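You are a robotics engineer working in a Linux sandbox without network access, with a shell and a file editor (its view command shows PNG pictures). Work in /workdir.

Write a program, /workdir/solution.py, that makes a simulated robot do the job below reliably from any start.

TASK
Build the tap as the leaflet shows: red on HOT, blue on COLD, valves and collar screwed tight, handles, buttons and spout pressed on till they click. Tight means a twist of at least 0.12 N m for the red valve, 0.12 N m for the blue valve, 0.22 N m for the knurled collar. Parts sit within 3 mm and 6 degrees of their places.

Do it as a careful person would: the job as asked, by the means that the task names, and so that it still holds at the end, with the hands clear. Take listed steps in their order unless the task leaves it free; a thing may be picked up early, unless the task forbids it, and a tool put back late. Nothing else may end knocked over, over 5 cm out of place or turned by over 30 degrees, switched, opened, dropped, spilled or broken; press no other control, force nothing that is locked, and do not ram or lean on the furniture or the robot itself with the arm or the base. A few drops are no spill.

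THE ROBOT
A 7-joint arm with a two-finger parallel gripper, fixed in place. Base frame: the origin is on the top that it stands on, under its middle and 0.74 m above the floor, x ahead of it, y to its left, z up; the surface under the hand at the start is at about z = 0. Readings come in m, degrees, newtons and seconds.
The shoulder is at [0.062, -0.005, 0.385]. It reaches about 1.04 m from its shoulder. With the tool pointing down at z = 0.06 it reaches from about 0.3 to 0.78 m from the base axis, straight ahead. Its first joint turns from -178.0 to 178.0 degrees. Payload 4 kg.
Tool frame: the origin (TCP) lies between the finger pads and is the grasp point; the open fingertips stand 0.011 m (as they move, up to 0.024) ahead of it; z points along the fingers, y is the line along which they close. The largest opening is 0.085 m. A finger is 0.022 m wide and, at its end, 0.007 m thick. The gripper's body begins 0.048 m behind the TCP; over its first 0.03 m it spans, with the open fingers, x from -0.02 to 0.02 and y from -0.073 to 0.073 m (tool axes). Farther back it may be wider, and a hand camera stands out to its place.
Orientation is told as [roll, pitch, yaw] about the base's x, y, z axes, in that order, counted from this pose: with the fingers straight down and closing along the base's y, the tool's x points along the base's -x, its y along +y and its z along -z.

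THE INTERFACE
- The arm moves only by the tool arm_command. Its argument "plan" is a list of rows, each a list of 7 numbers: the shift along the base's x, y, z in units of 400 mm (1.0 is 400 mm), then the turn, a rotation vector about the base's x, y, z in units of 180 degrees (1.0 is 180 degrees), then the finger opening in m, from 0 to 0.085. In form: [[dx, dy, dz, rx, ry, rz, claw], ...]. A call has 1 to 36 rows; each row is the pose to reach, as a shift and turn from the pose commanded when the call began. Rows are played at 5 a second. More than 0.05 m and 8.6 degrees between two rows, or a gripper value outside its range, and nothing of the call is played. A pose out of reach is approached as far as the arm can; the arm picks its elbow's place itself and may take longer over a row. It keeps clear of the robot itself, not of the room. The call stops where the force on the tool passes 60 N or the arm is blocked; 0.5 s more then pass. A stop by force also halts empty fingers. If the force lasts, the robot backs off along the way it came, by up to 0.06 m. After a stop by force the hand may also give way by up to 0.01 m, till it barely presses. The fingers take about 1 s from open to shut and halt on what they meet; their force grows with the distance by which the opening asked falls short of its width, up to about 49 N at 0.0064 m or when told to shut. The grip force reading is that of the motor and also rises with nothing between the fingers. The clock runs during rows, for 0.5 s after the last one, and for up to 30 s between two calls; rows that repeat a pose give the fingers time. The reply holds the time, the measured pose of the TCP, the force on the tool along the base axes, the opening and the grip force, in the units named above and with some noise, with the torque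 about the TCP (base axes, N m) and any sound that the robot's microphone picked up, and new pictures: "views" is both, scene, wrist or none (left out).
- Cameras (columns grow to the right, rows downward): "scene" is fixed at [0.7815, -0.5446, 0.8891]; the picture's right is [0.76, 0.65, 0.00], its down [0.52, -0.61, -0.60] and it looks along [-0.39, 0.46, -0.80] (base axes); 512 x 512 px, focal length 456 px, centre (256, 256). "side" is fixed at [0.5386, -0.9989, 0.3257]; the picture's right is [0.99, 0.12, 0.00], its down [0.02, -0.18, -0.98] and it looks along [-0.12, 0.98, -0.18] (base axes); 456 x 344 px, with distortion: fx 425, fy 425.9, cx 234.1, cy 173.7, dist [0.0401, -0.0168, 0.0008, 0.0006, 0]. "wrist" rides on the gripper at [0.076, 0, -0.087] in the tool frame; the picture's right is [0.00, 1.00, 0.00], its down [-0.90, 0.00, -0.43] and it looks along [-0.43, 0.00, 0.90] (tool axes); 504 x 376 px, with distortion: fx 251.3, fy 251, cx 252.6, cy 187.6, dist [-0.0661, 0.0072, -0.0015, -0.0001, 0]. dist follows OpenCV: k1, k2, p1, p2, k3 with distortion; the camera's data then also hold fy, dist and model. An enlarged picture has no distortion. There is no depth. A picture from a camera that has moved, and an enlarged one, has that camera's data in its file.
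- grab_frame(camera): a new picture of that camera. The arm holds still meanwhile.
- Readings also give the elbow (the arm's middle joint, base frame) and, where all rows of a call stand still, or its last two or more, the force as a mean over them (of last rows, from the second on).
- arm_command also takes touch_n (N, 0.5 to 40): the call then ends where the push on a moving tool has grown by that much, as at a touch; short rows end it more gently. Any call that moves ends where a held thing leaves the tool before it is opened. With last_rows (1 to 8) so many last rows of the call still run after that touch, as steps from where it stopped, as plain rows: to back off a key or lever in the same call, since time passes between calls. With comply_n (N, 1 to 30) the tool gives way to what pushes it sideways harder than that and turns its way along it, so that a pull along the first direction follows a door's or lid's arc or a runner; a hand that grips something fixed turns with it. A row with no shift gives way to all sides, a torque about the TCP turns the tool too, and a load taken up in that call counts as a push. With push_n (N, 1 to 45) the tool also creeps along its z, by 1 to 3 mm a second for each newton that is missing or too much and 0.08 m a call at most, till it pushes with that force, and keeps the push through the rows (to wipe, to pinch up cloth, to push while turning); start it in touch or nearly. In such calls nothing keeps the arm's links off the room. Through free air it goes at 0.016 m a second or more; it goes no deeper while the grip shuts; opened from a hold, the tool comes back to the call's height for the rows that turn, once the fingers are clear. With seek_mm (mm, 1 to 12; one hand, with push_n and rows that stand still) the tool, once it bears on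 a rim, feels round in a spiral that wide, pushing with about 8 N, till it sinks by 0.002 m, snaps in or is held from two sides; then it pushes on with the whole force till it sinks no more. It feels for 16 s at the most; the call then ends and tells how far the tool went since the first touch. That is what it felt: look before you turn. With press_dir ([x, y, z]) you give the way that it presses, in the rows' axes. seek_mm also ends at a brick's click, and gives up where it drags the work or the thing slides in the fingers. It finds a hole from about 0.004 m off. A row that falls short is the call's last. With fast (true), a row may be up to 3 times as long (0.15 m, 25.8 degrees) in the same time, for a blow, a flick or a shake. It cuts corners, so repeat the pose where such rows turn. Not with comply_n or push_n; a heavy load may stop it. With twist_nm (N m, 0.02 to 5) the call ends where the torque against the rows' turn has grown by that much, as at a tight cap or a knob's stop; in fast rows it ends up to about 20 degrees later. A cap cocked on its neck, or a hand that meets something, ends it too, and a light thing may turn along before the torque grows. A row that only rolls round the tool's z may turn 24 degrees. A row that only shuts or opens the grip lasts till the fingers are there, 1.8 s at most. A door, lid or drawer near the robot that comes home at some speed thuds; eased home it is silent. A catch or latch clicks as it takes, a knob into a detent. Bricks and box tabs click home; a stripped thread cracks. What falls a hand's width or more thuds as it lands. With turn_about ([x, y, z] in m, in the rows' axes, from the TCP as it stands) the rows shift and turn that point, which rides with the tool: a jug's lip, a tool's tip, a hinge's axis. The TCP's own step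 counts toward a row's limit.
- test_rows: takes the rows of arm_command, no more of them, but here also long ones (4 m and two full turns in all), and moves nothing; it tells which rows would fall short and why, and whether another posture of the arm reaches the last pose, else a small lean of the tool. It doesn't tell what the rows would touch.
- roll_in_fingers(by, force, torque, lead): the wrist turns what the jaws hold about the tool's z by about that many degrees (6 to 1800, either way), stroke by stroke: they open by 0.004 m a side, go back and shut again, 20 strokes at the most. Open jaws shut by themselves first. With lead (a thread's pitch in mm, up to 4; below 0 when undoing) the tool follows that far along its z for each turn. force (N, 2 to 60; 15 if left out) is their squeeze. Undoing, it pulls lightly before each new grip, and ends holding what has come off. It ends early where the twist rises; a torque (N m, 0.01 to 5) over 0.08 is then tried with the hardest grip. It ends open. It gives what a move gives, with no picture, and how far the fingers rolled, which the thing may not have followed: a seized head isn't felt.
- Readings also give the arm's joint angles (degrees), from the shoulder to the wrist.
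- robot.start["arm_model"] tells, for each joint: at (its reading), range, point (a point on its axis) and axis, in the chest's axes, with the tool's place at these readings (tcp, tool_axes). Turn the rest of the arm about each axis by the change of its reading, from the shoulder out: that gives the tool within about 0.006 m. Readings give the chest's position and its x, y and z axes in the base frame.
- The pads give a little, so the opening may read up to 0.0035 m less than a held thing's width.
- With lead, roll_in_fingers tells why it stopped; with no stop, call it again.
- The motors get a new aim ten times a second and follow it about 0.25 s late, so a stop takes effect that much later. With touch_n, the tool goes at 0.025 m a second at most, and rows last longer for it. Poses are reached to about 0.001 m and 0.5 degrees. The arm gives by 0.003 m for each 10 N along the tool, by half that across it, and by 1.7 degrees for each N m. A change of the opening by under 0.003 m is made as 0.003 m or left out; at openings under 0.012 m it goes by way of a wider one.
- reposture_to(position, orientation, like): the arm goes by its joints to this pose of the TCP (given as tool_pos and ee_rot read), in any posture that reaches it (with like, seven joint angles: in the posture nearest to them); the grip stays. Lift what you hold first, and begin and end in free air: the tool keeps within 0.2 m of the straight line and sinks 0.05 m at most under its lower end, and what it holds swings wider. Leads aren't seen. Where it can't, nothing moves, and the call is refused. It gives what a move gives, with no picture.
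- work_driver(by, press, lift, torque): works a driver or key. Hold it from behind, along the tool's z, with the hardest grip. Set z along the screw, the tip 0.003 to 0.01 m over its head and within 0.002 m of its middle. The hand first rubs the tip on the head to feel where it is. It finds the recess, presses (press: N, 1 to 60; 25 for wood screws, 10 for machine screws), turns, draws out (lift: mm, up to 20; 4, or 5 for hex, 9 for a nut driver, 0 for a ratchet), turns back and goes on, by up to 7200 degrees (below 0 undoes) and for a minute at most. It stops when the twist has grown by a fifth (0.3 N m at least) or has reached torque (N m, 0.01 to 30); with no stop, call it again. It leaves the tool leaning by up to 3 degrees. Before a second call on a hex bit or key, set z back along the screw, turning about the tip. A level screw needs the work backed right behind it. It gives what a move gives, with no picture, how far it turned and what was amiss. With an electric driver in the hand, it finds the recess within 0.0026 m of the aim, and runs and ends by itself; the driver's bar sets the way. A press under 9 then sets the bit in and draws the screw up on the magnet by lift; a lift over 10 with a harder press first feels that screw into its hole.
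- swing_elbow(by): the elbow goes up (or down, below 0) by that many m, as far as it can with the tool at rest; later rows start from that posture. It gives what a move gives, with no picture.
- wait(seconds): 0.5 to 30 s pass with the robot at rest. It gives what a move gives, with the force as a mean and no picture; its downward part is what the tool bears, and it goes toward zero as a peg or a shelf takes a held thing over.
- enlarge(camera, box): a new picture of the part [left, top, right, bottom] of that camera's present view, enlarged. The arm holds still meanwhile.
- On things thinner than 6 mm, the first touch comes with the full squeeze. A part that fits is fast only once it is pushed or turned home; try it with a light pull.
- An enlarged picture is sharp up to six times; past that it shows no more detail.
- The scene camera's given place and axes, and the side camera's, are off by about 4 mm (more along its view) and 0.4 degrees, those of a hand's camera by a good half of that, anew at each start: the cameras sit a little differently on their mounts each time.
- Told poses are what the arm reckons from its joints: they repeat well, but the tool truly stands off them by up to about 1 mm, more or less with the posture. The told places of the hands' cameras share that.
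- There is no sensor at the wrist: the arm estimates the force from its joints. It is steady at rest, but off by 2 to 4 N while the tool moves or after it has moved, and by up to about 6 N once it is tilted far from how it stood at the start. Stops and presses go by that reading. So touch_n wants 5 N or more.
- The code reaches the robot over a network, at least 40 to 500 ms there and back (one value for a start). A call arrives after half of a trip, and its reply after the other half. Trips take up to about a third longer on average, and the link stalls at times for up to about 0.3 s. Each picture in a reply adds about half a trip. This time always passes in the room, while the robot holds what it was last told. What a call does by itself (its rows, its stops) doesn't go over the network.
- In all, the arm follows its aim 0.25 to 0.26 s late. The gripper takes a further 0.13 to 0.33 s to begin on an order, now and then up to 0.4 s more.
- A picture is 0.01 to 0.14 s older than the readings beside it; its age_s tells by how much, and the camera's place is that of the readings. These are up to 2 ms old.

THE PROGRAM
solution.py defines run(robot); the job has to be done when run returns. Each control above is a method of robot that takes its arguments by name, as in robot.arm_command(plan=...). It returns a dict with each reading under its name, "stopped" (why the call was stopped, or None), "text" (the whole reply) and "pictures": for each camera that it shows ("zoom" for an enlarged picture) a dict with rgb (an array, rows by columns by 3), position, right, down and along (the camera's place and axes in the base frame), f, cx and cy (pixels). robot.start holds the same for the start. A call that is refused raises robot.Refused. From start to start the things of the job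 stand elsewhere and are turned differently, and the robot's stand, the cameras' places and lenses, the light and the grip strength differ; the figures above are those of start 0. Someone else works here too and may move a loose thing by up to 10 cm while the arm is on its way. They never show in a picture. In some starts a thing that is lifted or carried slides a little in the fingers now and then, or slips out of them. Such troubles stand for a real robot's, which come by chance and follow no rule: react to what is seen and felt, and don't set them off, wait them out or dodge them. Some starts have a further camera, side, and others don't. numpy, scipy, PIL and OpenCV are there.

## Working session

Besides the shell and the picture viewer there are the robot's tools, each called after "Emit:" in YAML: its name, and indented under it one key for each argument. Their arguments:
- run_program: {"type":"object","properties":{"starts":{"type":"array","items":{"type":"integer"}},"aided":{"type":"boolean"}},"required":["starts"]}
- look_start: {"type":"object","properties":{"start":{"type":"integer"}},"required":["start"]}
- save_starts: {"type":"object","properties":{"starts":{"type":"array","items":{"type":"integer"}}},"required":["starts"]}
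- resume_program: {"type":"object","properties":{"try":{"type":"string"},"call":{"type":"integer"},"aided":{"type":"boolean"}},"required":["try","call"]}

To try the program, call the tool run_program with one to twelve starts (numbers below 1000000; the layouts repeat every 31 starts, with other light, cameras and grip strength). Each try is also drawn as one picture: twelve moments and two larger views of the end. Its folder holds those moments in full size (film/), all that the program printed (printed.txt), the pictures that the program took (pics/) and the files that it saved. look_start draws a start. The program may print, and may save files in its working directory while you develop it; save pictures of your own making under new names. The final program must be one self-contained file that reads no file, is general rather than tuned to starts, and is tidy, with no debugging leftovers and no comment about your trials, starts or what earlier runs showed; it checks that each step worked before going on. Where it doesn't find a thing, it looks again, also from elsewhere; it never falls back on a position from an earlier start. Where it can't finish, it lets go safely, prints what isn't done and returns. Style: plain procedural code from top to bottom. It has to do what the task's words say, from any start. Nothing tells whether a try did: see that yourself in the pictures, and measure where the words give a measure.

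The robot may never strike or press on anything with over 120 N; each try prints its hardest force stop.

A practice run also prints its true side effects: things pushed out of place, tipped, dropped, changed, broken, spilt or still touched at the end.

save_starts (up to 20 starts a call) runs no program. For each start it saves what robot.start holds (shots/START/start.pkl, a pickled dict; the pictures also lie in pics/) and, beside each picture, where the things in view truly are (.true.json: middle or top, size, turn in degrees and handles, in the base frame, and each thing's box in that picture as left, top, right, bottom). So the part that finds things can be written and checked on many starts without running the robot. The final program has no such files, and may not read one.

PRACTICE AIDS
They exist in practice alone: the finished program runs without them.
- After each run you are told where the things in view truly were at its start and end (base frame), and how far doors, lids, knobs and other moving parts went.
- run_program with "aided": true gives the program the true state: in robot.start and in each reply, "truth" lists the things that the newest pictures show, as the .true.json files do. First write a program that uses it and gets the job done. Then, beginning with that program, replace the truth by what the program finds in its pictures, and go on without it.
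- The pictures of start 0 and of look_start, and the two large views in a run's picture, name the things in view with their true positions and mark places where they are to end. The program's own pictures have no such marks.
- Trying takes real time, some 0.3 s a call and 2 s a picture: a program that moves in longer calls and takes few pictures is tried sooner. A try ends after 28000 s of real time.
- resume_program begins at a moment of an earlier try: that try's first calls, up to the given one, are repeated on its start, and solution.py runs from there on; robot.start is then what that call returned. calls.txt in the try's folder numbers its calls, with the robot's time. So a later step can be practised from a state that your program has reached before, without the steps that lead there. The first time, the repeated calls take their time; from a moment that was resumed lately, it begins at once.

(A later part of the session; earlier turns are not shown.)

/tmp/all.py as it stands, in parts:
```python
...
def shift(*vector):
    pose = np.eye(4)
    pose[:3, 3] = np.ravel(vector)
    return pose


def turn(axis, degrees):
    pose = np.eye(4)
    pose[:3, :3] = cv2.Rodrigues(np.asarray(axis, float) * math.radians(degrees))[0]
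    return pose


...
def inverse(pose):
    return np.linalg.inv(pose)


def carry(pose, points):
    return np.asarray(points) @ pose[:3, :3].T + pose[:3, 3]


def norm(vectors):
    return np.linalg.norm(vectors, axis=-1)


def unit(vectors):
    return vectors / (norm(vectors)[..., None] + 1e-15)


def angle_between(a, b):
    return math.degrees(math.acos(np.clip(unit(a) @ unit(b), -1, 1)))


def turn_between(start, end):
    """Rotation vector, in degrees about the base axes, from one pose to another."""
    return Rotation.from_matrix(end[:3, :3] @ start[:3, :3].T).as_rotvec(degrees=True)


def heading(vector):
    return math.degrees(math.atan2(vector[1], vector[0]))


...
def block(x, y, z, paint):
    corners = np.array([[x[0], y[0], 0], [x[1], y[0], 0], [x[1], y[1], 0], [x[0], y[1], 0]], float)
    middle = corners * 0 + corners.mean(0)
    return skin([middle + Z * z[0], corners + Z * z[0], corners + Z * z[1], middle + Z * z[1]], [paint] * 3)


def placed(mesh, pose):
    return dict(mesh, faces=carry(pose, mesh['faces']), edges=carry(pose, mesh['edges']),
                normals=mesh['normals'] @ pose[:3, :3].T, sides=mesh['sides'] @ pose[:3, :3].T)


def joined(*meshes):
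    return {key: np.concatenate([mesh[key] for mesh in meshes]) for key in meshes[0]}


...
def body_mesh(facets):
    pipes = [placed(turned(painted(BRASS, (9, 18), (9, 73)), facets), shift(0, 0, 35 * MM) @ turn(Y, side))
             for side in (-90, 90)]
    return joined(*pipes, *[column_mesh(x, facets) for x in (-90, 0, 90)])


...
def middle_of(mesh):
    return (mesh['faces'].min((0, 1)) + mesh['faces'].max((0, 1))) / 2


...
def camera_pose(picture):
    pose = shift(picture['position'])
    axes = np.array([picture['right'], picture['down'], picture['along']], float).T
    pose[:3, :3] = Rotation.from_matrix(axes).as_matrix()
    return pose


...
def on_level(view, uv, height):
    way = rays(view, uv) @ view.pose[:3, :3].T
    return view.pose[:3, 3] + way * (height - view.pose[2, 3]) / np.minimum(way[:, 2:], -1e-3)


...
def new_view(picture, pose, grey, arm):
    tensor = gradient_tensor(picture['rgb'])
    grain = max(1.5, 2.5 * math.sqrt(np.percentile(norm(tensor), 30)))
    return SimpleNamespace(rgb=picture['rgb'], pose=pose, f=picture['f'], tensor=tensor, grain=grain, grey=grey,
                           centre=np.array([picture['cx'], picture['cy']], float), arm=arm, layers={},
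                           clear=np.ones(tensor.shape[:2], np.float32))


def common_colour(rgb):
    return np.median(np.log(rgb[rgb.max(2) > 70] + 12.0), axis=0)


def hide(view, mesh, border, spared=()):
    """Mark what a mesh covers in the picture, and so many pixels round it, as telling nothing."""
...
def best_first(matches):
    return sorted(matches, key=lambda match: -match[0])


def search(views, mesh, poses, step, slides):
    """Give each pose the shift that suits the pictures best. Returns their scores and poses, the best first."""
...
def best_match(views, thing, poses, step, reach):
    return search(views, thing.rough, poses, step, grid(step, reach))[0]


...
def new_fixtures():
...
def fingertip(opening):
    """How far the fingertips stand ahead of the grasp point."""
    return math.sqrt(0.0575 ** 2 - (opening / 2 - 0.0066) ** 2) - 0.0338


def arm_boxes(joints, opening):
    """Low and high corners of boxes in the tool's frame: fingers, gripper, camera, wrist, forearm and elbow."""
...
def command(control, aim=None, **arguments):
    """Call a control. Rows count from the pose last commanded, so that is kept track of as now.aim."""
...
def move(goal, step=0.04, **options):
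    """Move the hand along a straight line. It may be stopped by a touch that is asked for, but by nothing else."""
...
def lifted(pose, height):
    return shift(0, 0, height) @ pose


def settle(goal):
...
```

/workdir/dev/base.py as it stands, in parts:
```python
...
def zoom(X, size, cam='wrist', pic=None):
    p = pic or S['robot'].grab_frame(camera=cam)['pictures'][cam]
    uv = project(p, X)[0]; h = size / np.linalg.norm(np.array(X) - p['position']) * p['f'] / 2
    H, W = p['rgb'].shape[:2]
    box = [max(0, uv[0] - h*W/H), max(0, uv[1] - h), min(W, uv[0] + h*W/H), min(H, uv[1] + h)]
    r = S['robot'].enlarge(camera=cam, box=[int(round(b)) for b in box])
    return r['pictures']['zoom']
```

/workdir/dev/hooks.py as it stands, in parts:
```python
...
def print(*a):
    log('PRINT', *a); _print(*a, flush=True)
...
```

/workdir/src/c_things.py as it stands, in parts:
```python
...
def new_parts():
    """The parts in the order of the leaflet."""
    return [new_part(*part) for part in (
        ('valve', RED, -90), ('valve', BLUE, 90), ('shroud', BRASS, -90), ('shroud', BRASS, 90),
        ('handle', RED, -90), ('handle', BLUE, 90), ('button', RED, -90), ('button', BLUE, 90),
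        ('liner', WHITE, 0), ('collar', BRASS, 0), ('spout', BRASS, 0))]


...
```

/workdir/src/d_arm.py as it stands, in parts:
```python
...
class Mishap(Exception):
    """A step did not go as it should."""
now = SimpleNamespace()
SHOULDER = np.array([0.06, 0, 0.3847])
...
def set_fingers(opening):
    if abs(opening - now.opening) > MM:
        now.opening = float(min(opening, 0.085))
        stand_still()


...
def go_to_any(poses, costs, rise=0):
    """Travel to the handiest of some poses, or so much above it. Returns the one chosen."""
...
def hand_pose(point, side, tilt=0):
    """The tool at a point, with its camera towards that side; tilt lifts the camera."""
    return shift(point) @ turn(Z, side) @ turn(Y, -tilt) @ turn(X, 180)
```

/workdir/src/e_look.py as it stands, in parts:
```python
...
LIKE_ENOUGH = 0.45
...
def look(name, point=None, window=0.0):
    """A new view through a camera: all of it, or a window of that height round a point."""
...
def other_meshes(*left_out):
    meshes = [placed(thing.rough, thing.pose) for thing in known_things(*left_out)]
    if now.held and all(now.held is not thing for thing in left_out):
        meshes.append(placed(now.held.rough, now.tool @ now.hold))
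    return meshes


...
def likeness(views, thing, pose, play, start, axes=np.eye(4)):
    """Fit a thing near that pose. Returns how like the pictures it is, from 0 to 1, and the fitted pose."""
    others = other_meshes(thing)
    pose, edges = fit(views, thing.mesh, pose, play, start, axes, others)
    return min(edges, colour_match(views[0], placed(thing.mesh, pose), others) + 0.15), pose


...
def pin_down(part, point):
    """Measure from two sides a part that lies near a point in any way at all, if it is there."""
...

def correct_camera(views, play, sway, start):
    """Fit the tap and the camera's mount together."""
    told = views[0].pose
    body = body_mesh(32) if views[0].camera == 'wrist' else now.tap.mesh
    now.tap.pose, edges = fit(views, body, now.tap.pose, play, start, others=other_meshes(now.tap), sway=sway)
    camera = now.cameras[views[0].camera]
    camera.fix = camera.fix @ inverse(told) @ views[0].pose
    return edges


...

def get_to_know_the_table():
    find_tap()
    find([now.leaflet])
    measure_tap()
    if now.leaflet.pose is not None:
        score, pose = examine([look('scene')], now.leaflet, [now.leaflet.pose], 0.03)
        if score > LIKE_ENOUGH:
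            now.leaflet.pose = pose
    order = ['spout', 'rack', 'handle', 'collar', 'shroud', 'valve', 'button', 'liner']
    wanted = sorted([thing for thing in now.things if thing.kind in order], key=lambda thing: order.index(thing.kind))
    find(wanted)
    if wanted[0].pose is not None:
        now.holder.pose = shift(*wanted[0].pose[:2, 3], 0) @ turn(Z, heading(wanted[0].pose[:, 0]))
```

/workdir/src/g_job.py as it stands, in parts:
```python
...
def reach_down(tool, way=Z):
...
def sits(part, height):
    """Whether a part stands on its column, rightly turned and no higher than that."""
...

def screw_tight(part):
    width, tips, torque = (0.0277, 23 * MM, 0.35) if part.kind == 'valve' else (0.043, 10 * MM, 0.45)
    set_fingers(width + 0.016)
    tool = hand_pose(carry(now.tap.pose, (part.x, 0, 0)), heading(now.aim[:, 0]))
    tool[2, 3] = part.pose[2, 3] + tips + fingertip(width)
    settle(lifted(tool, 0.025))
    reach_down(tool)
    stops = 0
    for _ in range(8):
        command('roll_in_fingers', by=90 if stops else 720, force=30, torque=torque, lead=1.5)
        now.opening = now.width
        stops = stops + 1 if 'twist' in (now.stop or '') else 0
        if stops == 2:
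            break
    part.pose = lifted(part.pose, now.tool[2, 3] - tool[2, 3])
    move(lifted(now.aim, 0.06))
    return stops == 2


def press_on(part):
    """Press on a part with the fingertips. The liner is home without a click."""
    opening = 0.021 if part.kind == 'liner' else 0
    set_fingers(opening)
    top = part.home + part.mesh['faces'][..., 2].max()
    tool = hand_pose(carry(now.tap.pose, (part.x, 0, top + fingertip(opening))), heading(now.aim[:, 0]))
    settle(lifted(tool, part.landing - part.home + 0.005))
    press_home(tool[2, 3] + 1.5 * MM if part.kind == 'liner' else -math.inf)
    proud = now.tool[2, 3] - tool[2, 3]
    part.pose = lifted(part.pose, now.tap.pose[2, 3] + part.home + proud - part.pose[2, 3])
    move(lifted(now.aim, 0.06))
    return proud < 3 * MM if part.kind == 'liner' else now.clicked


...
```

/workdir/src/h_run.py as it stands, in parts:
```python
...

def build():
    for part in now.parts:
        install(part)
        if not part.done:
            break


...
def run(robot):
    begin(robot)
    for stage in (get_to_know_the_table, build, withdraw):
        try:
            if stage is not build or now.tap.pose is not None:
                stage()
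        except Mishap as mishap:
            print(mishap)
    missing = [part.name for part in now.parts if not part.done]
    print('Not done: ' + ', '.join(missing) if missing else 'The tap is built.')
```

Emit:
resume_program:
  try: "066_start210"
  call: 273
  aided: true

```text
start 210: the program ran to its end; ended at 685 s after 19 calls; force stops 0; side effects: none; picture: runs/069_start210/film.png
truly, at the start (base frame, m): valve shroud middle [0.357, 0.077, 0.01], turned -64.0 degrees; valve shroud middle [0.176, 0.429, 0.01], turned -24.0 degrees; white spout liner middle [0.393, 0.567, 0.016], turned -47.0 degrees; red valve middle [0.116, 0.56, 0.012], turned 17.0 degrees; red cross handle middle [0.422, 0.447, 0.011], turned -131.0 degrees; red index button middle [0.124, 0.675, 0.008], turned -52.0 degrees; blue valve middle [0.237, 0.558, 0.012], turned 144.0 degrees; blue cross handle middle [0.321, 0.247, 0.011], turned -96.0 degrees; blue index button middle [0.237, 0.361, 0.008], turned -155.0 degrees; knurled collar middle [0.038, 0.47, 0.012], turned -87.0 degrees; swan neck spout middle [0.307, 0.75, 0.081], turned -90.0 degrees; leaflet middle [0.609, 0.415, 0.133], turned -99.0 degrees
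truly, at the end (base frame, m): valve shroud middle [0.311, 0.409, 0.08], turned -60.0 degrees; valve shroud middle [0.311, 0.589, 0.08], turned -78.0 degrees; white spout liner middle [0.393, 0.567, 0.016], turned -47.0 degrees; red cross handle middle [0.31, 0.59, 0.104], turned -90.0 degrees; red index button middle [0.311, 0.59, 0.12], turned -92.0 degrees; blue cross handle middle [0.31, 0.41, 0.104], turned -90.0 degrees; blue index button middle [0.237, 0.361, 0.008], turned -155.0 degrees; knurled collar middle [0.038, 0.47, 0.012], turned -87.0 degrees; swan neck spout middle [0.307, 0.75, 0.081], turned -90.0 degrees; leaflet middle [0.609, 0.415, 0.133], turned -99.0 degrees
up [0.3104, 0.589, 0.1544] [1.4, -0.4, 0.0] 0.0 None None [([0.311, 0.59, 0.12], [0.112, 0.127], 0)]
open [0.3104, 0.5889, 0.1541] [1.3, -0.4, 0.0] 0.0348 None None [([0.311, 0.59, 0.12], [0.112, 0.127], 0)]
down [0.3101, 0.5886, 0.1417] [1.2, 0.7, 1.4] 0.0348 None None [([0.311, 0.59, 0.12], [0.112, 0.127], 0)]
grip [0.3102, 0.5891, 0.1422] [1.2, 1.7, 1.2] 0.0188 None None [([0.311, 0.59, 0.12], [0.112, 0.127], 0)]
pull [0.3102, 0.5891, 0.1422] [1.6, 2.4, -1.4] 0.0188 None None [([0.311, 0.59, 0.12], [0.112, 0.127], 0)]
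pull [0.3102, 0.5891, 0.1422] [1.8, 2.5, -4.3] 0.0188 None None [([0.311, 0.59, 0.12], [0.112, 0.127], 0)]
pull [0.3102, 0.5891, 0.1422] [1.8, 2.5, -6.9] 0.0188 None None [([0.311, 0.59, 0.12], [0.112, 0.127], 0)]
pull [0.3102, 0.5892, 0.1424] [2.0, 2.8, -9.1] 0.0188 None None [([0.311, 0.59, 0.12], [0.112, 0.127], 0)]
pull [0.3102, 0.5892, 0.1424] [2.3, 3.6, -10.6] 0.0188 None None [([0.31, 0.59, 0.12], [0.112, 0.127], 0)]
pull [0.3102, 0.5892, 0.1424] [2.3, 3.6, -10.8] 0.0188 None None [([0.31, 0.59, 0.12], [0.112, 0.127], 0)]
pull [0.3102, 0.5892, 0.1424] [2.6, 4.3, -12.3] 0.0188 None None [([0.31, 0.59, 0.12], [0.112, 0.127], 0)]
pull [0.3102, 0.5892, 0.1424] [2.8, 5.0, -13.7] 0.0188 None None [([0.31, 0.59, 0.12], [0.112, 0.127], 0)]
pull [0.3102, 0.5892, 0.1424] [3.2, 5.7, -14.5] 0.0188 None None [([0.31, 0.59, 0.12], [0.112, 0.127], 0)]
open [0.3101, 0.5894, 0.141] [0.9, 1.4, 1.2] 0.0352 None None [([0.311, 0.59, 0.12], [0.112, 0.127], 0)]
up [0.31, 0.5887, 0.1806] [0.3, 0.3, 0.0] 0.0352 None None [([0.311, 0.59, 0.12], [0.112, 0.127], 0)]
over [0.3096, 0.5882, 0.1563] [-0.1, 0.6, -0.1] 0.0 None None [([0.311, 0.59, 0.12], [0.112, 0.127], 0)]
press [0.3098, 0.589, 0.1501] [-4.6, -11.6, 29.0] 0.0 None None [([0.311, 0.59, 0.12], [0.112, 0.127], 0)]
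up [0.3098, 0.5889, 0.161] [0.7, 1.0, 0.4] 0.0 None None [([0.311, 0.59, 0.12], [0.112, 0.127], 0)]
```

```bash
cd /workdir && cat runs/069_start210/printed.txt | cut -c1-200
```

```text
up [0.3104, 0.589, 0.1544] [1.4, -0.4, 0.0] 0.0 None None [([0.311, 0.59, 0.12], [0.112, 0.127], 0)]
open [0.3104, 0.5889, 0.1541] [1.3, -0.4, 0.0] 0.0348 None None [([0.311, 0.59, 0.12], [0.112, 0.127], 0)]
down [0.3101, 0.5886, 0.1417] [1.2, 0.7, 1.4] 0.0348 None None [([0.311, 0.59, 0.12], [0.112, 0.127], 0)]
grip [0.3102, 0.5891, 0.1422] [1.2, 1.7, 1.2] 0.0188 None None [([0.311, 0.59, 0.12], [0.112, 0.127], 0)]
pull [0.3102, 0.5891, 0.1422] [1.6, 2.4, -1.4] 0.0188 None None [([0.311, 0.59, 0.12], [0.112, 0.127], 0)]
pull [0.3102, 0.5891, 0.1422] [1.8, 2.5, -4.3] 0.0188 None None [([0.311, 0.59, 0.12], [0.112, 0.127], 0)]
pull [0.3102, 0.5891, 0.1422] [1.8, 2.5, -6.9] 0.0188 None None [([0.311, 0.59, 0.12], [0.112, 0.127], 0)]
pull [0.3102, 0.5892, 0.1424] [2.0, 2.8, -9.1] 0.0188 None None [([0.311, 0.59, 0.12], [0.112, 0.127], 0)]
pull [0.3102, 0.5892, 0.1424] [2.3, 3.6, -10.6] 0.0188 None None [([0.31, 0.59, 0.12], [0.112, 0.127], 0)]
pull [0.3102, 0.5892, 0.1424] [2.3, 3.6, -10.8] 0.0188 None None [([0.31, 0.59, 0.12], [0.112, 0.127], 0)]
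pull [0.3102, 0.5892, 0.1424] [2.6, 4.3, -12.3] 0.0188 None None [([0.31, 0.59, 0.12], [0.112, 0.127], 0)]
pull [0.3102, 0.5892, 0.1424] [2.8, 5.0, -13.7] 0.0188 None None [([0.31, 0.59, 0.12], [0.112, 0.127], 0)]
pull [0.3102, 0.5892, 0.1424] [3.2, 5.7, -14.5] 0.0188 None None [([0.31, 0.59, 0.12], [0.112, 0.127], 0)]
open [0.3101, 0.5894, 0.141] [0.9, 1.4, 1.2] 0.0352 None None [([0.311, 0.59, 0.12], [0.112, 0.127], 0)]
up [0.31, 0.5887, 0.1806] [0.3, 0.3, 0.0] 0.0352 None None [([0.311, 0.59, 0.12], [0.112, 0.127], 0)]
over [0.3096, 0.5882, 0.1563] [-0.1, 0.6, -0.1] 0.0 None None [([0.311, 0.59, 0.12], [0.112, 0.127], 0)]
press [0.3098, 0.589, 0.1501] [-4.6, -11.6, 29.0] 0.0 None None [([0.311, 0.59, 0.12], [0.112, 0.127], 0)]
up [0.3098, 0.5889, 0.161] [0.7, 1.0, 0.4] 0.0 None None [([0.311, 0.59, 0.12], [0.112, 0.127], 0)]
```

```bash
cd /workdir && cat > dev/calib.py <<'E'
import sys, glob, json, time, copy
exec(''.join(open(f).read() for f in sorted(glob.glob('/workdir/src/*.py'))))
from PIL import Image
np.set_printoptions(precision=2, suppress=True, linewidth=200)
def load(f):
    d = json.load(open(f[:-4] + '.json')); d['rgb'] = np.array(Image.open(f).convert('RGB')); return d
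def wrist_pics(run):
    out = []
    for f in sorted(glob.glob(run + '/pics/*zoom.png'))[:40]:
        d = load(f)
        if d['position'][2] < 0.6 and d['rgb'].shape[0] != d['rgb'].shape[1]: out.append(d)
    return out[:13]
MOUNT = shift(0.076, 0, -0.087); MOUNT[:3, :3] = Rotation.from_matrix(np.array([[0, 1, 0], [-0.9, 0, -0.43], [-0.43, 0, 0.9]]).T).as_matrix()
def mkview(d, grey, err=np.eye(4)):
    tool = camera_pose(d) @ inverse(MOUNT)
    boxes = arm_boxes(np.array([0, 30, 0, 90, 0, 60, 0.]), 0.085)[:9] / MM
    arm = placed(joined(*[block(*box.T, PLAIN) for box in boxes]), tool)
    v = new_view(d, camera_pose(d) @ err, grey, arm); v.camera = 'wrist'; hide(v, arm, 2); return v
def setup(run):
    now.tap, now.leaflet, now.rack, now.holder = FIX; now.things = [now.tap]; now.held = None
    now.cameras = {'wrist': SimpleNamespace(fix=np.eye(4))}
    return wrist_pics(run), common_colour(np.array(Image.open(run + '/pics/000_wrist.png').convert('RGB')))
FIX = new_fixtures()
if __name__ == '__main__':
    pics, grey = setup('runs/066_start213')
    print(len(pics))
    for start in (3, 4, 5, 6, 8, 12):
        vs = [mkview(d, grey) for d in pics]; now.cameras['wrist'].fix = np.eye(4)
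        now.tap.pose = best_match(vs[:1], now.tap, [shift(0.432, 0.013, 0) @ turn(Z, -45.4)], 1.5 * MM, 0.035)[1]
        p0 = now.tap.pose[:2, 3] / MM; t = time.time()
        e = correct_camera(vs[1:], [5 * MM, 5 * MM, 0, 0, 0, 1], [3 * MM] * 3 + [0.4] * 3, start * MM)
        fx = now.cameras['wrist'].fix
        print(start, p0, '%.2f' % e, now.tap.pose[:2, 3] / MM, round(heading(now.tap.pose[:, 0]), 2), fx[:3, 3] / MM, turn_between(np.eye(4), fx), round(time.time() - t, 1))
E
python dev/calib.py; grep -h "camera wrist" runs/0[4-6]*/log.txt | python -c "
import sys,re,numpy as np
a=np.array([[float(x) for x in ' '.join(re.findall(r'wrist \[([^\]]*)\] \[([^\]]*)\]',l)[0]).split()] for l in sys.stdin]); print(len(a),a.std(0).round(2),abs(a).max(0).round(2))"
```

```text
13
3 [429.   4.] 0.23 [430.33   4.57] -45.21 [-0.99  0.13  0.08] [-0.13 -0.09  0.19] 0.8
4 [429.   4.] 0.62 [431.5    8.56] -45.03 [-0.37  4.31  1.99] [ 0.02 -0.01  0.  ] 0.8
5 [429.   4.] 0.62 [431.5    8.56] -45.02 [-0.37  4.3   1.99] [ 0.02 -0.01  0.  ] 0.9
6 [429.   4.] 0.62 [431.5    8.56] -45.03 [-0.37  4.3   1.99] [ 0.02 -0.01  0.  ] 0.9
8 [429.   4.] 0.62 [431.5    8.56] -45.03 [-0.37  4.3   1.99] [ 0.02 -0.01  0.  ] 1.0
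12 [429.   4.] 0.62 [431.5    8.56] -45.03 [-0.37  4.3   1.99] [ 0.02 -0.01  0.  ] 1.3
123 [1.5  1.5  2.55 0.15 0.2  0.28] [4.17 4.78 9.85 0.42 0.49 0.66]
```

```bash
cd /workdir && python - <<'E'
p='src/e_look.py'; s=open(p).read()
a=s[s.index('def correct_camera'):s.index('def get_to_know_the_table')]
b='''def correct_camera(views, play, sway):
    """Fit the tap and the camera's mount together, from near and from far. Returns whether a fit was good."""
    camera, fits = now.cameras[views[0].camera], []
    body = body_mesh(32) if views[0].camera == 'wrist' else now.tap.mesh
    for start in (3 * MM, 6 * MM, 10 * MM):
        swayed = [SimpleNamespace(**vars(view)) for view in views]
        pose, edges = fit(swayed, body, now.tap.pose, play, start, others=other_meshes(now.tap), sway=sway)
        fits.append((edges, pose, inverse(views[0].pose) @ swayed[0].pose))
    edges, pose, fix = best_first(fits)[0]
    if edges > LIKE_ENOUGH:
        now.tap.pose, camera.fix = pose, camera.fix @ fix
    return edges > LIKE_ENOUGH


def column_views(turned_by):
    """Close views of the tap's three columns from all round."""
    tap, views = now.tap, []
    outwards = heading(tap.pose[:3, 3] - SHOULDER) + turned_by
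    for side, tilt in ((-120, 0), (0, 0), (120, 0), (60, -30)):
        options = list(itertools.product((0, -20, 20, -40, 40), (0.16, 0.2, 0.25)))
        go_to_any([hand_pose(carry(tap.pose, (0, 0, 0.06)), outwards + side + more, tilt) @ shift(0, 0, 0.06 - height)
                   for more, height in options], [abs(more) / 10 + 30 * height for more, height in options])
        if not views:
            tap.pose = best_match([look('wrist')], tap, [tap.pose], 1.5 * MM, 0.035)[1]
        views += [look('wrist', carry(tap.pose, (x, 0, 0.05)), 0.085) for x in (-0.09, 0, 0.09)]
    return views


def measure_tap():
    """Learn the tap's exact place and how the cameras truly sit; in doubt, from other sides once more."""
    set_fingers(0.085)
    for turned_by in (0, 50, -50):
        try:
            if correct_camera(column_views(turned_by), [5 * MM, 5 * MM, 0, 0, 0, 1], [3 * MM] * 3 + [0.4] * 3):
                break
        except Mishap as mishap:
            print(f'looking: {mishap}')
    else:
        raise Mishap('the tap does not look as it should')
    views = [look('scene', carry(now.tap.pose, (x, 0, 0.03)), 0.18) for x in (-0.07, 0.07)]
    correct_camera(views, [0] * 6, [6 * MM] * 3 + [0.4] * 3)


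'''
s=s.replace(a,b); open(p,'w').write(s)
p='src/h_run.py'; s=open(p).read()
s=s.replace('''def build():
    for part''','''def build():
    get_to_know_the_table()
    for part''')
a='''    for stage in (get_to_know_the_table, build, withdraw):
        try:
            if stage is not build or now.tap.pose is not None:
                stage()
'''
b='''    for stage in (build, withdraw):
        try:
            stage()
'''
assert a in s; s=s.replace(a,b); open(p,'w').write(s)
E
python - <<'E'
import glob,re
v=[]
for f in sorted(glob.glob('/workdir/runs/0[4-6]*/log.txt')):
    L=open(f).read().split('\n')
    for i,l in enumerate(L):
        if 'camera scene' in l:
            m=re.search(r'edges (\S+)',L[i-1])
            if m: v.append((float(m.group(1)),f.split('/')[3]))
            break
v.sort(); print('scene edges',len(v),v[:10],[x[0] for x in v[::12]])
E
grep -n -A22 "^def back_off" src/d_arm.py
cat > dev/calib2.py <<'E'
import sys; sys.argv=sys.argv[:3]; K=int(sys.argv[1]); __name__='x'
exec(open('/workdir/dev/calib.py').read())
rng=np.random.default_rng(K)
for run in sorted(glob.glob('runs/066_*')+glob.glob('runs/062_*'))[K::2]:
    pics,grey=setup(run)
    # reference
    vs=[mkview(d,grey) for d in pics]
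    c=on_level(vs[2],np.array([vs[2].rgb.shape[1::-1]])/2,0.05)[0]; a=on_level(vs[1],np.array([vs[1].rgb.shape[1::-1]])/2,0.05)[0]
    p0=shift(c[0],c[1],0)@turn(Z,round(heading(c-a)/45)*45)
    now.tap.pose=best_match(vs[:1],now.tap,[p0],1.5*MM,0.035)[1]
    ok=correct_camera(vs[1:],[5*MM,5*MM,0,0,0,1],[3*MM]*3+[0.4]*3); ref=now.tap.pose; true=now.cameras['wrist'].fix
    out=[]
    for k in range(6):
        e=np.r_[unit(rng.normal(size=2))*(5,7,9)[k%3],rng.normal()*4]*MM; r=rng.normal(size=3)*0.3
        err=true@shift(e)@turn(unit(r),norm(r))
        vs=[mkview(d,grey,err) for d in pics]; now.cameras['wrist'].fix=np.eye(4)
        now.tap.pose=best_match(vs[:1],now.tap,[shift(*rng.normal(size=2)*0.005,0)@ref@turn(Z,rng.normal()*0.7)],1.5*MM,0.035)[1]
        g=correct_camera(vs[1:],[5*MM,5*MM,0,0,0,1],[3*MM]*3+[0.4]*3)
        out.append('%s%.1f'%('' if g else 'NO ',norm((now.tap.pose-ref)[:3,3])/MM))
    print(run[5:],ok,true[:3,3]/MM,out,flush=True)
E
(python dev/calib2.py 0 > /tmp/c0.txt 2>&1 & python dev/calib2.py 1 > /tmp/c1.txt 2>&1; wait); cat /tmp/c0.txt /tmp/c1.txt
```

```text
scene edges 123 [(0.52, '053_start148'), (0.55, '058_start163'), (0.55, '064_start163'), (0.55, '065_start163'), (0.57, '044_start67'), (0.59, '045_start99'), (0.59, '060_start1016'), (0.6, '044_start70'), (0.6, '045_start76'), (0.6, '053_start140')] [0.52, 0.6, 0.61, 0.62, 0.63, 0.63, 0.64, 0.65, 0.65, 0.66, 0.69]
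228:def back_off():
229-    for pose, _ in ways_out(now.tool, now.joints, obstacles()):
230-        if miss(pose) > 0.06:
231-            return move(pose)
232-
233-
234-def spread_fingers(opening):
235-    """Set the empty fingers, at a distance from whatever they would meet."""
236-    if clearance(now.tool, arm_boxes(now.joints, opening), obstacles(), 3 * MM) < 3 * MM and opening > now.opening:
237-        back_off()
238-    set_fingers(opening)
239-
240-
241-def swing_at_once(joints, halvings=3):
242-    """Go to these joint angles in one call or, where the arm refuses that, by halves."""
243-    tool = tool_pose(joints)
244-    orientation = Rotation.from_matrix(tool[:3, :3] * [-1, 1, -1]).as_euler('xyz', degrees=True)
245-    try:
246-        command('reposture_to', tool, position=tool[:3, 3].tolist(), orientation=orientation.tolist(),
247-                like=joints.tolist())
248-    except Mishap:
249-        if not halvings:
250-            return move(tool)
062_start191 True [-2.6   1.66 -5.52] ['0.0', '0.0', '0.0', '0.0', '0.0', '0.0']
062_start193 True [-0.09 -0.56 -0.9 ] ['0.0', '0.0', '0.0', '0.0', '0.0', '0.0']
062_start195 True [ 1.48 -1.34 -2.04] ['0.0', '0.0', '0.0', '0.0', '0.0', '0.0']
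062_start197 True [0.7  1.42 0.16] ['0.0', '0.0', '0.0', '0.0', '0.0', '0.0']
062_start199 True [-1.88  0.53  1.07] ['0.0', '0.0', '0.0', '0.0', '0.0', '0.0']
062_start201 True [ 3.49 -0.01  1.57] ['0.0', '0.0', '0.0', '0.0', '0.0', '0.0']
066_start203 True [-1.59 -0.28 -4.17] ['0.0', '0.0', '0.0', '0.0', '0.0', '0.0']
066_start205 True [-0.93  0.71  6.16] ['0.0', '0.0', '0.0', '0.0', '0.0', '0.0']
066_start207 True [0.61 1.14 3.42] ['0.0', '0.0', '0.0', '0.0', '0.0', '0.0']
066_start209 True [-0.27  1.39 -1.14] ['0.0', '0.0', '0.0', '0.0', '0.0', '0.0']
066_start211 True [ 2.39  0.62 -1.68] ['0.0', '0.0', '0.0', '0.0', '0.0', '0.0']
066_start213 True [-0.38  4.3   1.99] ['0.0', '0.0', '0.0', '0.0', '0.0', '0.0']
062_start192 True [2.63 0.21 3.31] ['0.0', '0.0', '0.0', '0.0', '0.0', '0.0']
062_start194 True [ 0.49 -0.41 -3.1 ] ['0.0', '0.0', '0.0', '0.0', '0.0', '0.0']
062_start196 True [-1.13 -0.69  0.16] ['0.0', '0.0', '0.0', '0.0', '0.0', '0.0']
062_start198 True [ 1.17 -1.85 -2.12] ['0.0', '0.0', '0.0', '0.0', '0.0', '0.0']
062_start200 True [ 0.85 -1.26 -2.21] ['0.0', '0.0', '0.0', '0.0', '0.0', '0.0']
062_start202 True [ 0.16 -0.14 -4.19] ['0.0', '0.0', '0.0', '0.0', '0.0', '0.0']
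066_start204 True [ 1.37  0.37 -0.44] ['0.0', '0.0', '0.0', '0.0', '0.0', '0.0']
066_start206 True [-0.07 -0.55 -3.44] ['0.0', '0.0', '0.0', '0.0', '0.0', '0.0']
066_start208 True [-1.72 -1.27 -2.46] ['0.0', '0.0', '0.0', '0.0', '0.0', '0.0']
066_start210 True [-0.96  0.06 -2.05] ['0.0', '0.0', '0.0', '0.0', '0.0', '0.0']
066_start212 True [ 2.92 -1.31 -0.08] ['0.0', '0.0', '0.0', '0.0', '0.0', '0.0']
066_start214 True [ 2.88  1.24 -4.2 ] ['0.0', '0.0', '0.0', '0.0', '0.0', '0.0']
```

```bash
cd /workdir && grep -n roll_in runs/066_start204/calls.txt | awk '{printf "%s:%s  ", $1,$2} END{print ""}'; python - <<'E'
from PIL import Image, ImageDraw
import glob
calls=[l.split() for l in open('runs/066_start204/calls.txt')]
fs=sorted(glob.glob('runs/066_start204/pics/*zoom.png'))
enl=[int(c[0]) for c in calls if c[3]=='enlarge']
rolls=[int(c[0]) for c in calls if 'roll' in c[3]]
print(len(fs),len(enl))
groups=[r for i,r in enumerate(rolls) if i==0 or r-rolls[i-1]>3]
g=groups[1]
idx=[i for i,c in enumerate(enl) if c<g][-4:]+[i for i,c in enumerate(enl) if c>g][:8]
print(' '.join('%s:%s:%s'%(c[0],c[1],c[3][:5]) for c in calls[g-14:g+24]))
W=6; s=240
im=Image.new('RGB',(W*s,2*s))
for k,i in enumerate(idx):
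    p=Image.open(fs[i]).convert('RGB').resize((s,s)); d=ImageDraw.Draw(p); d.text((3,3),'call %d'%enl[i],fill='yellow')
    im.paste(p,((k%W)*s,(k//W)*s))
im.save('/tmp/m204.png')
E
```

```text
115:115:273.6  116:116:316.4  117:117:328.7  153:153:449.6  154:154:495.8  155:155:554.7  156:156:614.2  157:157:673.7  158:158:733.7  159:159:792.8  160:160:852.3  229:229:998.1  230:230:1010.7  515:515:1511.6  516:516:1555.5  517:517:1568.5  
141 141
140:367.9:arm_c 141:371.1:arm_c 142:372.3:arm_c 143:373.5:arm_c 144:374.5:arm_c 145:375.4:arm_c 146:379.0:repos 147:382.5:repos 148:383.5:arm_c 149:383.6:enlar 150:385.3:arm_c 151:386.1:arm_c 152:387.9:arm_c 153:449.6:roll_ 154:495.8:roll_ 155:554.7:roll_ 156:614.2:roll_ 157:673.7:roll_ 158:733.7:roll_ 159:792.8:roll_ 160:852.3:roll_ 161:853.3:arm_c 162:855.1:arm_c 163:856.0:arm_c 164:858.4:repos 165:859.2:arm_c 166:859.3:enlar 167:860.5:arm_c 168:862.0:arm_c 169:866.3:repos 170:867.1:arm_c 171:867.2:enlar 172:873.3:repos 173:874.1:arm_c 174:874.2:enlar 175:882.6:arm_c 176:884.6:repos 177:885.4:arm_c
```

View /tmp/m204.png

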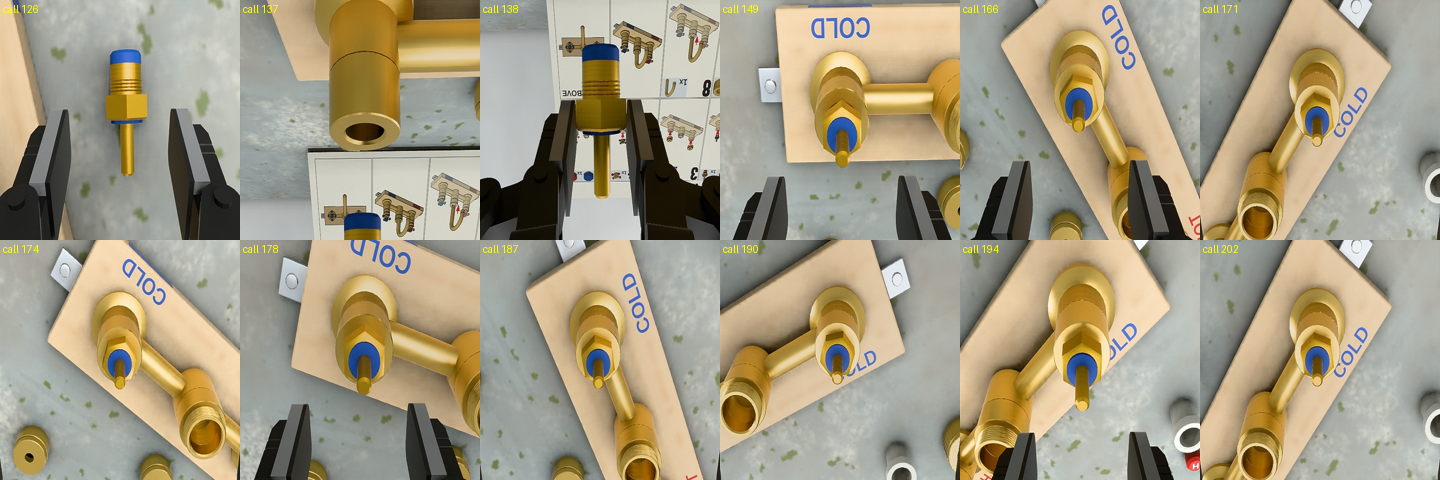

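```bash
cd /workdir && cat > solution.py <<'E'
def show(r, tag=''):
    print(tag, ' | '.join(l for l in r['text'].split('\n') if not l.startswith(('chest', 'elbow'))), [(t['centre'], t['foot_top_z'], t['tilt'], t['yaw']) for t in r.get('truth', []) if 'blue valve' in t['name']])
def run(robot):
    show(robot.start, '153')
    for by in (720, 90, 720):
        show(robot.roll_in_fingers(by=by, force=30, torque=0.35, lead=1.5), by)
        r = robot.grab_frame(camera='wrist'); show(r)
E
sed -n 175,232p runs/066_start204/calls.txt | awk '{printf "%s:%s:%s ", $1,$2,substr($4,1,5)} END{print ""}'; grep -h -E "roll_" runs/061_start18[0-1]/log.txt | cut -c24-330 | head -8
```

```text
175:882.6:arm_c 176:884.6:repos 177:885.4:arm_c 178:885.5:enlar 179:886.4:arm_c 180:888.4:arm_c 181:889.8:arm_c 182:891.5:arm_c 183:892.5:arm_c 184:894.7:arm_c 185:898.2:repos 186:899.0:arm_c 187:899.1:enlar 188:904.9:repos 189:905.7:arm_c 190:905.8:enlar 191:914.8:arm_c 192:916.7:repos 193:917.5:arm_c 194:917.5:enlar 195:918.5:arm_c 196:920.3:arm_c 197:921.7:arm_c 198:923.2:arm_c 199:924.4:arm_c 200:926.6:arm_c 201:928.0:arm_c 202:928.1:enlar 203:934.1:repos 204:934.9:arm_c 205:935.0:enlar 206:944.3:arm_c 207:945.9:repos 208:946.7:arm_c 209:946.8:enlar 210:947.8:arm_c 211:949.8:arm_c 212:951.4:arm_c 213:952.6:arm_c 214:953.2:arm_c 215:954.5:arm_c 216:956.6:arm_c 217:961.0:repos 218:961.8:arm_c 219:961.9:enlar 220:969.5:repos 221:970.3:arm_c 222:970.4:enlar 223:977.8:arm_c 224:977.9:enlar 225:980.0:arm_c 226:980.8:arm_c 227:981.6:arm_c 228:983.4:arm_c 229:998.1:roll_ 230:1010.7:roll_ 231:1011.7:arm_c 232:1012.9:arm_c 
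]    . roll_ 0 (-91.1 0.4 99.8 | yaw -90.4 tilt 0.6) w41.4 F [-0.5 -0.1  0.8] J [ 13  42   9 115 -14  25 -39] {'by': 720, 'force': 30, 'torque': 0.35, 'lead': 1.5} >> fingers rolled: 720.0 | strokes: 6
]    . roll_ 0 (-90.9 0.9 98.5 | yaw -62.0 tilt 0.9) w41.1 F [-1.3  0.6  0.2] J [ 11  42   5 115  -6  23 -19] {'by': 720, 'force': 30, 'torque': 0.35, 'lead': 1.5} >> fingers rolled: 388.0 | strokes: 5 | stopped: the twist at the wrist rose to the torque asked for
]    . roll_ 0 (-90.9 0.9 98.5 | yaw -61.8 tilt 1.0) w36.3 F [-2.1  1.1  0. ] J [ 11  42   5 115  -6  23 -19] {'by': 90, 'force': 30, 'torque': 0.35, 'lead': 1.5} >> fingers rolled: 0.0 | strokes: 2 | stopped: the twist at the wrist rose to the torque asked for
]    . roll_ 0 (88.9 0.1 100.2 | yaw -135.5 tilt 0.7) w41.4 F [-0.5 -0.1  0.3] J [ 29  54  19  83 -22  46 -92] {'by': 720, 'force': 30, 'torque': 0.35, 'lead': 1.5} >> fingers rolled: 720.0 | strokes: 6
]    . roll_ 0 (88.9 0.4 99.1 | yaw -106.6 tilt 0.8) w41.1 F [ 0.6 -0.1  0.3] J [ 26  54  14  83 -17  45 -67] {'by': 720, 'force': 30, 'torque': 0.35, 'lead': 1.5} >> fingers rolled: 361.0 | strokes: 5 | stopped: the twist at the wrist rose to the torque asked for
]    . roll_ 0 (88.8 0.1 99.1 | yaw -106.4 tilt 0.7) w36.3 F [-0.4 -0.9  0.5] J [ 26  54  14  83 -17  45 -67] {'by': 90, 'force': 30, 'torque': 0.35, 'lead': 1.5} >> fingers rolled: 0.0 | strokes: 2 | stopped: the twist at the wrist rose to the torque asked for
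]    . roll_ 0 (-1.4 0.3 104.8 | yaw -150.3 tilt 0.5) w63.3 F [-2.   1.8 -0.2] J [ 34  49  32 102 -39  40 -85] {'by': 720, 'force': 30, 'torque': 0.45, 'lead': 1.5} >> fingers rolled: 720.0 | strokes: 5
]    . roll_ 0 (-0.9 -0.0 103.4 | yaw -90.9 tilt 0.2) w62.2 F [-1.5  1.2  0.8] J [ 23  47  15 101 -19  35 -43] {'by': 720, 'force': 30, 'torque': 0.45, 'lead': 1.5} >> fingers rolled: 335.0 | strokes: 5 | stopped: the twist at the wrist rose to the torque asked for
```

Emit:
resume_program:
  try: "066_start204"
  call: 153
  aided: true

```text
start 204: the program ran to its end; ended at 570 s after 6 calls; force stops 0; side effects: none; picture: runs/070_start204/film.png
truly, at the start (base frame, m): valve shroud middle [0.503, 0.459, 0.01], turned 86.0 degrees; valve shroud middle [0.372, 0.402, 0.01], turned 20.0 degrees; white spout liner middle [0.498, 0.162, 0.016], turned -142.0 degrees; red valve middle [0.247, 0.392, 0.012], turned 148.0 degrees; red cross handle middle [0.721, 0.062, 0.011], turned -43.0 degrees; red index button middle [0.479, 0.11, 0.008], turned 149.0 degrees; blue valve middle [0.398, 0.209, 0.012], turned -107.0 degrees; blue cross handle middle [0.653, 0.247, 0.011], turned -71.0 degrees; blue index button middle [0.776, 0.201, 0.008], turned -167.0 degrees; knurled collar middle [0.57, 0.149, 0.012], turned 49.0 degrees; swan neck spout middle [0.15, 0.307, 0.081], turned 0.0 degrees
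truly, at the end (base frame, m): valve shroud middle [0.503, 0.459, 0.01], turned 86.0 degrees; valve shroud middle [0.372, 0.402, 0.01], turned 20.0 degrees; white spout liner middle [0.498, 0.162, 0.016], turned -142.0 degrees; red valve middle [0.31, 0.31, 0.078], turned -43.0 degrees; red cross handle middle [0.721, 0.062, 0.011], turned -43.0 degrees; red index button middle [0.479, 0.11, 0.008], turned 149.0 degrees; blue valve middle [0.49, 0.31, 0.078], turned -163.0 degrees; blue cross handle middle [0.653, 0.247, 0.011], turned -71.0 degrees; blue index button middle [0.776, 0.201, 0.008], turned -167.0 degrees; knurled collar middle [0.57, 0.149, 0.012], turned 49.0 degrees; swan neck spout middle [0.15, 0.307, 0.081], turned 0.0 degrees; leaflet middle [0.362, 0.618, 0.133], turned 0.0 degrees
153 time: 449.6 | tool_pos: [0.4917, 0.308, 0.1027] | ee_rot: [0.6, -0.4, 89.2] | force: [0.5, 1.0, -1.5] | mean force: [1.16, 0.7, -2.15] | ft_torque: [-0.15, 0.22, -0.11] | gripper_width: 0.0416 | finger_force: 0.0 | joint angles: [47.3, 52.0, 21.0, 89.0, -25.0, 44.0, -106.2] | fingers rolled: 720.0 | strokes: 5 [([0.49, 0.31, 0.08], [0.052, 0.108], 0, 180.0)]
720 time: 495.8 | tool_pos: [0.4927, 0.3092, 0.1089] | ee_rot: [-0.1, -0.3, 98.1] | force: [1.0, 0.2, -1.1] | mean force: [1.26, 0.16, -0.68] | ft_torque: [-0.03, 0.13, 0.15] | gripper_width: 0.0081 | finger_force: 41.9 | joint angles: [47.8, 51.3, 21.3, 89.2, -24.4, 43.9, -98.0] | fingers rolled: 351.0 | strokes: 3 | stopped: the grip shut on nothing [([0.49, 0.31, 0.078], [0.05, 0.106], 0, -163.0)]
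 taken [([0.49, 0.31, 0.078], [0.05, 0.106], 0, -163.0)]
90 time: 509.8 | tool_pos: [0.4927, 0.3096, 0.109] | ee_rot: [-0.3, -0.7, 68.1] | force: [0.3, -0.2, -1.4] | mean force: [0.34, -0.19, -1.47] | ft_torque: [0.01, 0.27, -0.01] | gripper_width: 0.014 | finger_force: 0.1 | joint angles: [52.3, 52.5, 28.9, 89.9, -32.7, 45.5, -121.7] | fingers rolled: 90.0 | strokes: 2 [([0.49, 0.31, 0.078], [0.05, 0.106], 0, -163.0)]
 taken [([0.49, 0.31, 0.078], [0.05, 0.106], 0, -163.0)]
720 time: 569.7 | tool_pos: [0.4922, 0.3103, 0.1115] | ee_rot: [-0.5, -0.9, 68.1] | force: [-0.4, 1.3, -2.5] | mean force: [-0.06, 0.3, -1.44] | ft_torque: [-0.3, -0.02, -0.05] | gripper_width: 0.014 | finger_force: 0.1 | joint angles: [53.5, 52.4, 30.7, 90.3, -34.4, 45.9, -120.6] | fingers rolled: 720.0 | strokes: 5 [([0.49, 0.31, 0.078], [0.05, 0.106], 0, -163.0)]
 taken [([0.49, 0.31, 0.078], [0.05, 0.106], 0, -163.0)]
```

```bash
cd /workdir && python - <<'E'
p='src/g_job.py'; s=open(p).read()
a=s[s.index('def screw_tight'):s.index('def press_on')]
b='''def screw_tight(part):
    """Turn a part till the twist stops the hand twice running. Returns False if the fingers come off it first."""
    width, tips, torque = (0.0277, 23 * MM, 0.35) if part.kind == 'valve' else (0.043, 10 * MM, 0.45)
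    set_fingers(width + 0.016)
    tool = hand_pose(carry(now.tap.pose, (part.x, 0, 0)), heading(now.aim[:, 0]))
    tool[2, 3] = min(part.pose[2, 3], part.landing) + tips + fingertip(width)
    settle(lifted(tool, 0.025))
    reach_down(tool)
    stops = 0
    for _ in range(8):
        command('roll_in_fingers', by=90 if stops else 720, force=30, torque=torque, lead=1.5)
        now.opening, on_it = now.width, now.width > width - 5 * MM
        stops = stops + 1 if on_it and 'twist' in (now.stop or '') else 0
        if stops == 2 or not on_it:
            break
    part.pose = lifted(part.pose, now.tool[2, 3] - tool[2, 3] if stops == 2 else part.home - part.pose[2, 3])
    set_fingers(max(now.opening, width + 4 * MM))
    move(lifted(now.aim, 0.06))
    return stops == 2


'''
s=s.replace(a,b); open(p,'w').write(s)
E
grep -h roll_ runs/0[4-6]*/log.txt | python -c "
import sys,re,collections
print(sorted(collections.Counter((re.search(r'torque.: ([\d.]+)',l).group(1),round(float(re.search(r' w([\d.]+)',l).group(1)))) for l in sys.stdin).items()))"
grep -n "ROUND =" src/*.py; sed -n '/part.x, part.landing/,/return part/p' src/c_things.py
cat > dev/pin204.py <<'E'
__name__='x'
exec(open('/workdir/dev/calib.py').read())
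run='runs/066_start204'
pics,grey=setup(run)
vs=[mkview(d,grey) for d in pics]
now.tap.pose=best_match(vs[:1],now.tap,[shift(0.4,0.31,0)],1.5*MM,0.035)[1]
correct_camera(vs[1:],[5*MM,5*MM,0,0,0,1],[3*MM]*3+[0.4]*3); fix=now.cameras['wrist'].fix
calls=[l.split() for l in open(run+'/calls.txt')]
fs=dict(zip([int(c[0]) for c in calls if c[3]=='enlarge'],sorted(glob.glob(run+'/pics/*zoom.png'))))
now.parts=new_parts(); part=now.parts[1]; now.things=[now.tap,*now.parts]
def spread_fingers(*a): pass
def view_from_above(*a): return True
def P(pose):
    pose=inverse(now.tap.pose)@pose; return '%s tilt %.1f'%(pose[:3,3]/MM,angle_between(pose[:3,2],Z))
for pair in ((171,174),(187,190),(202,205),(219,222)):
    q=list(pair)
    def look(*a): return mkview(load(fs[q.pop(0)]),grey,fix)
    pin_down(part,carry(now.tap.pose@shift(part.x,0,part.landing),middle_of(part.mesh)))
    views=[mkview(load(fs[c]),grey,fix) for c in pair]
    print(pair,P(part.pose),'%.2f'%likeness(views,part,part.pose,[0]*6,0.3*MM)[0],sits.__name__)
    s=best_first(likeness(views,part,now.tap.pose@shift(part.x,0,z)@turn(Z,sp),[MM,MM,2*MM,2,2,5],2*MM) for z in (part.landing,part.home) for sp in (0,15,30,45))
    print('    seats',[('%.2f'%a,P(b)) for a,b in s[:2]])
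E
python dev/pin204.py
```

```text
[(('0.35', 36), 153), (('0.35', 37), 10), (('0.35', 39), 2), (('0.35', 40), 7), (('0.35', 41), 294), (('0.35', 42), 134), (('0.45', 62), 124), (('0.45', 63), 83), (('0.45', 64), 72), (('0.45', 65), 1)]
src/c_things.py:5:ROUND = range(0, 360, 15)
    part.x, part.landing, part.home = x * MM, landing * MM, home * MM
    part.spins = {'handle': (0, 90, 180, 270), 'button': (0, 180) if paint == RED else (0,),
                  'spout': (0,)}.get(kind, ROUND)
    part.waists = waists_of(kind)
    return part
(171, 174) [91.52  3.14 51.28] tilt 2.0 0.52 sits
    seats [('0.55', '[91.57  2.76 51.34] tilt 1.7'), ('0.53', '[91.15  3.08 51.87] tilt 0.7')]
(187, 190) [90.26  3.66 51.  ] tilt 1.1 0.60 sits
    seats [('0.59', '[89.72  3.22 51.09] tilt 0.2'), ('0.58', '[89.57  3.07 51.77] tilt 0.1')]
(202, 205) [89.19  3.7  50.23] tilt 2.2 0.58 sits
    seats [('0.57', '[89.32  2.22 52.28] tilt 0.7'), ('0.56', '[89.4   2.13 52.06] tilt 0.8')]
(219, 222) [89.99  1.79 50.94] tilt 0.9 0.60 sits
    seats [('0.60', '[89.46  1.63 52.4 ] tilt 0.8'), ('0.59', '[89.54  1.63 52.28] tilt 0.8')]
```

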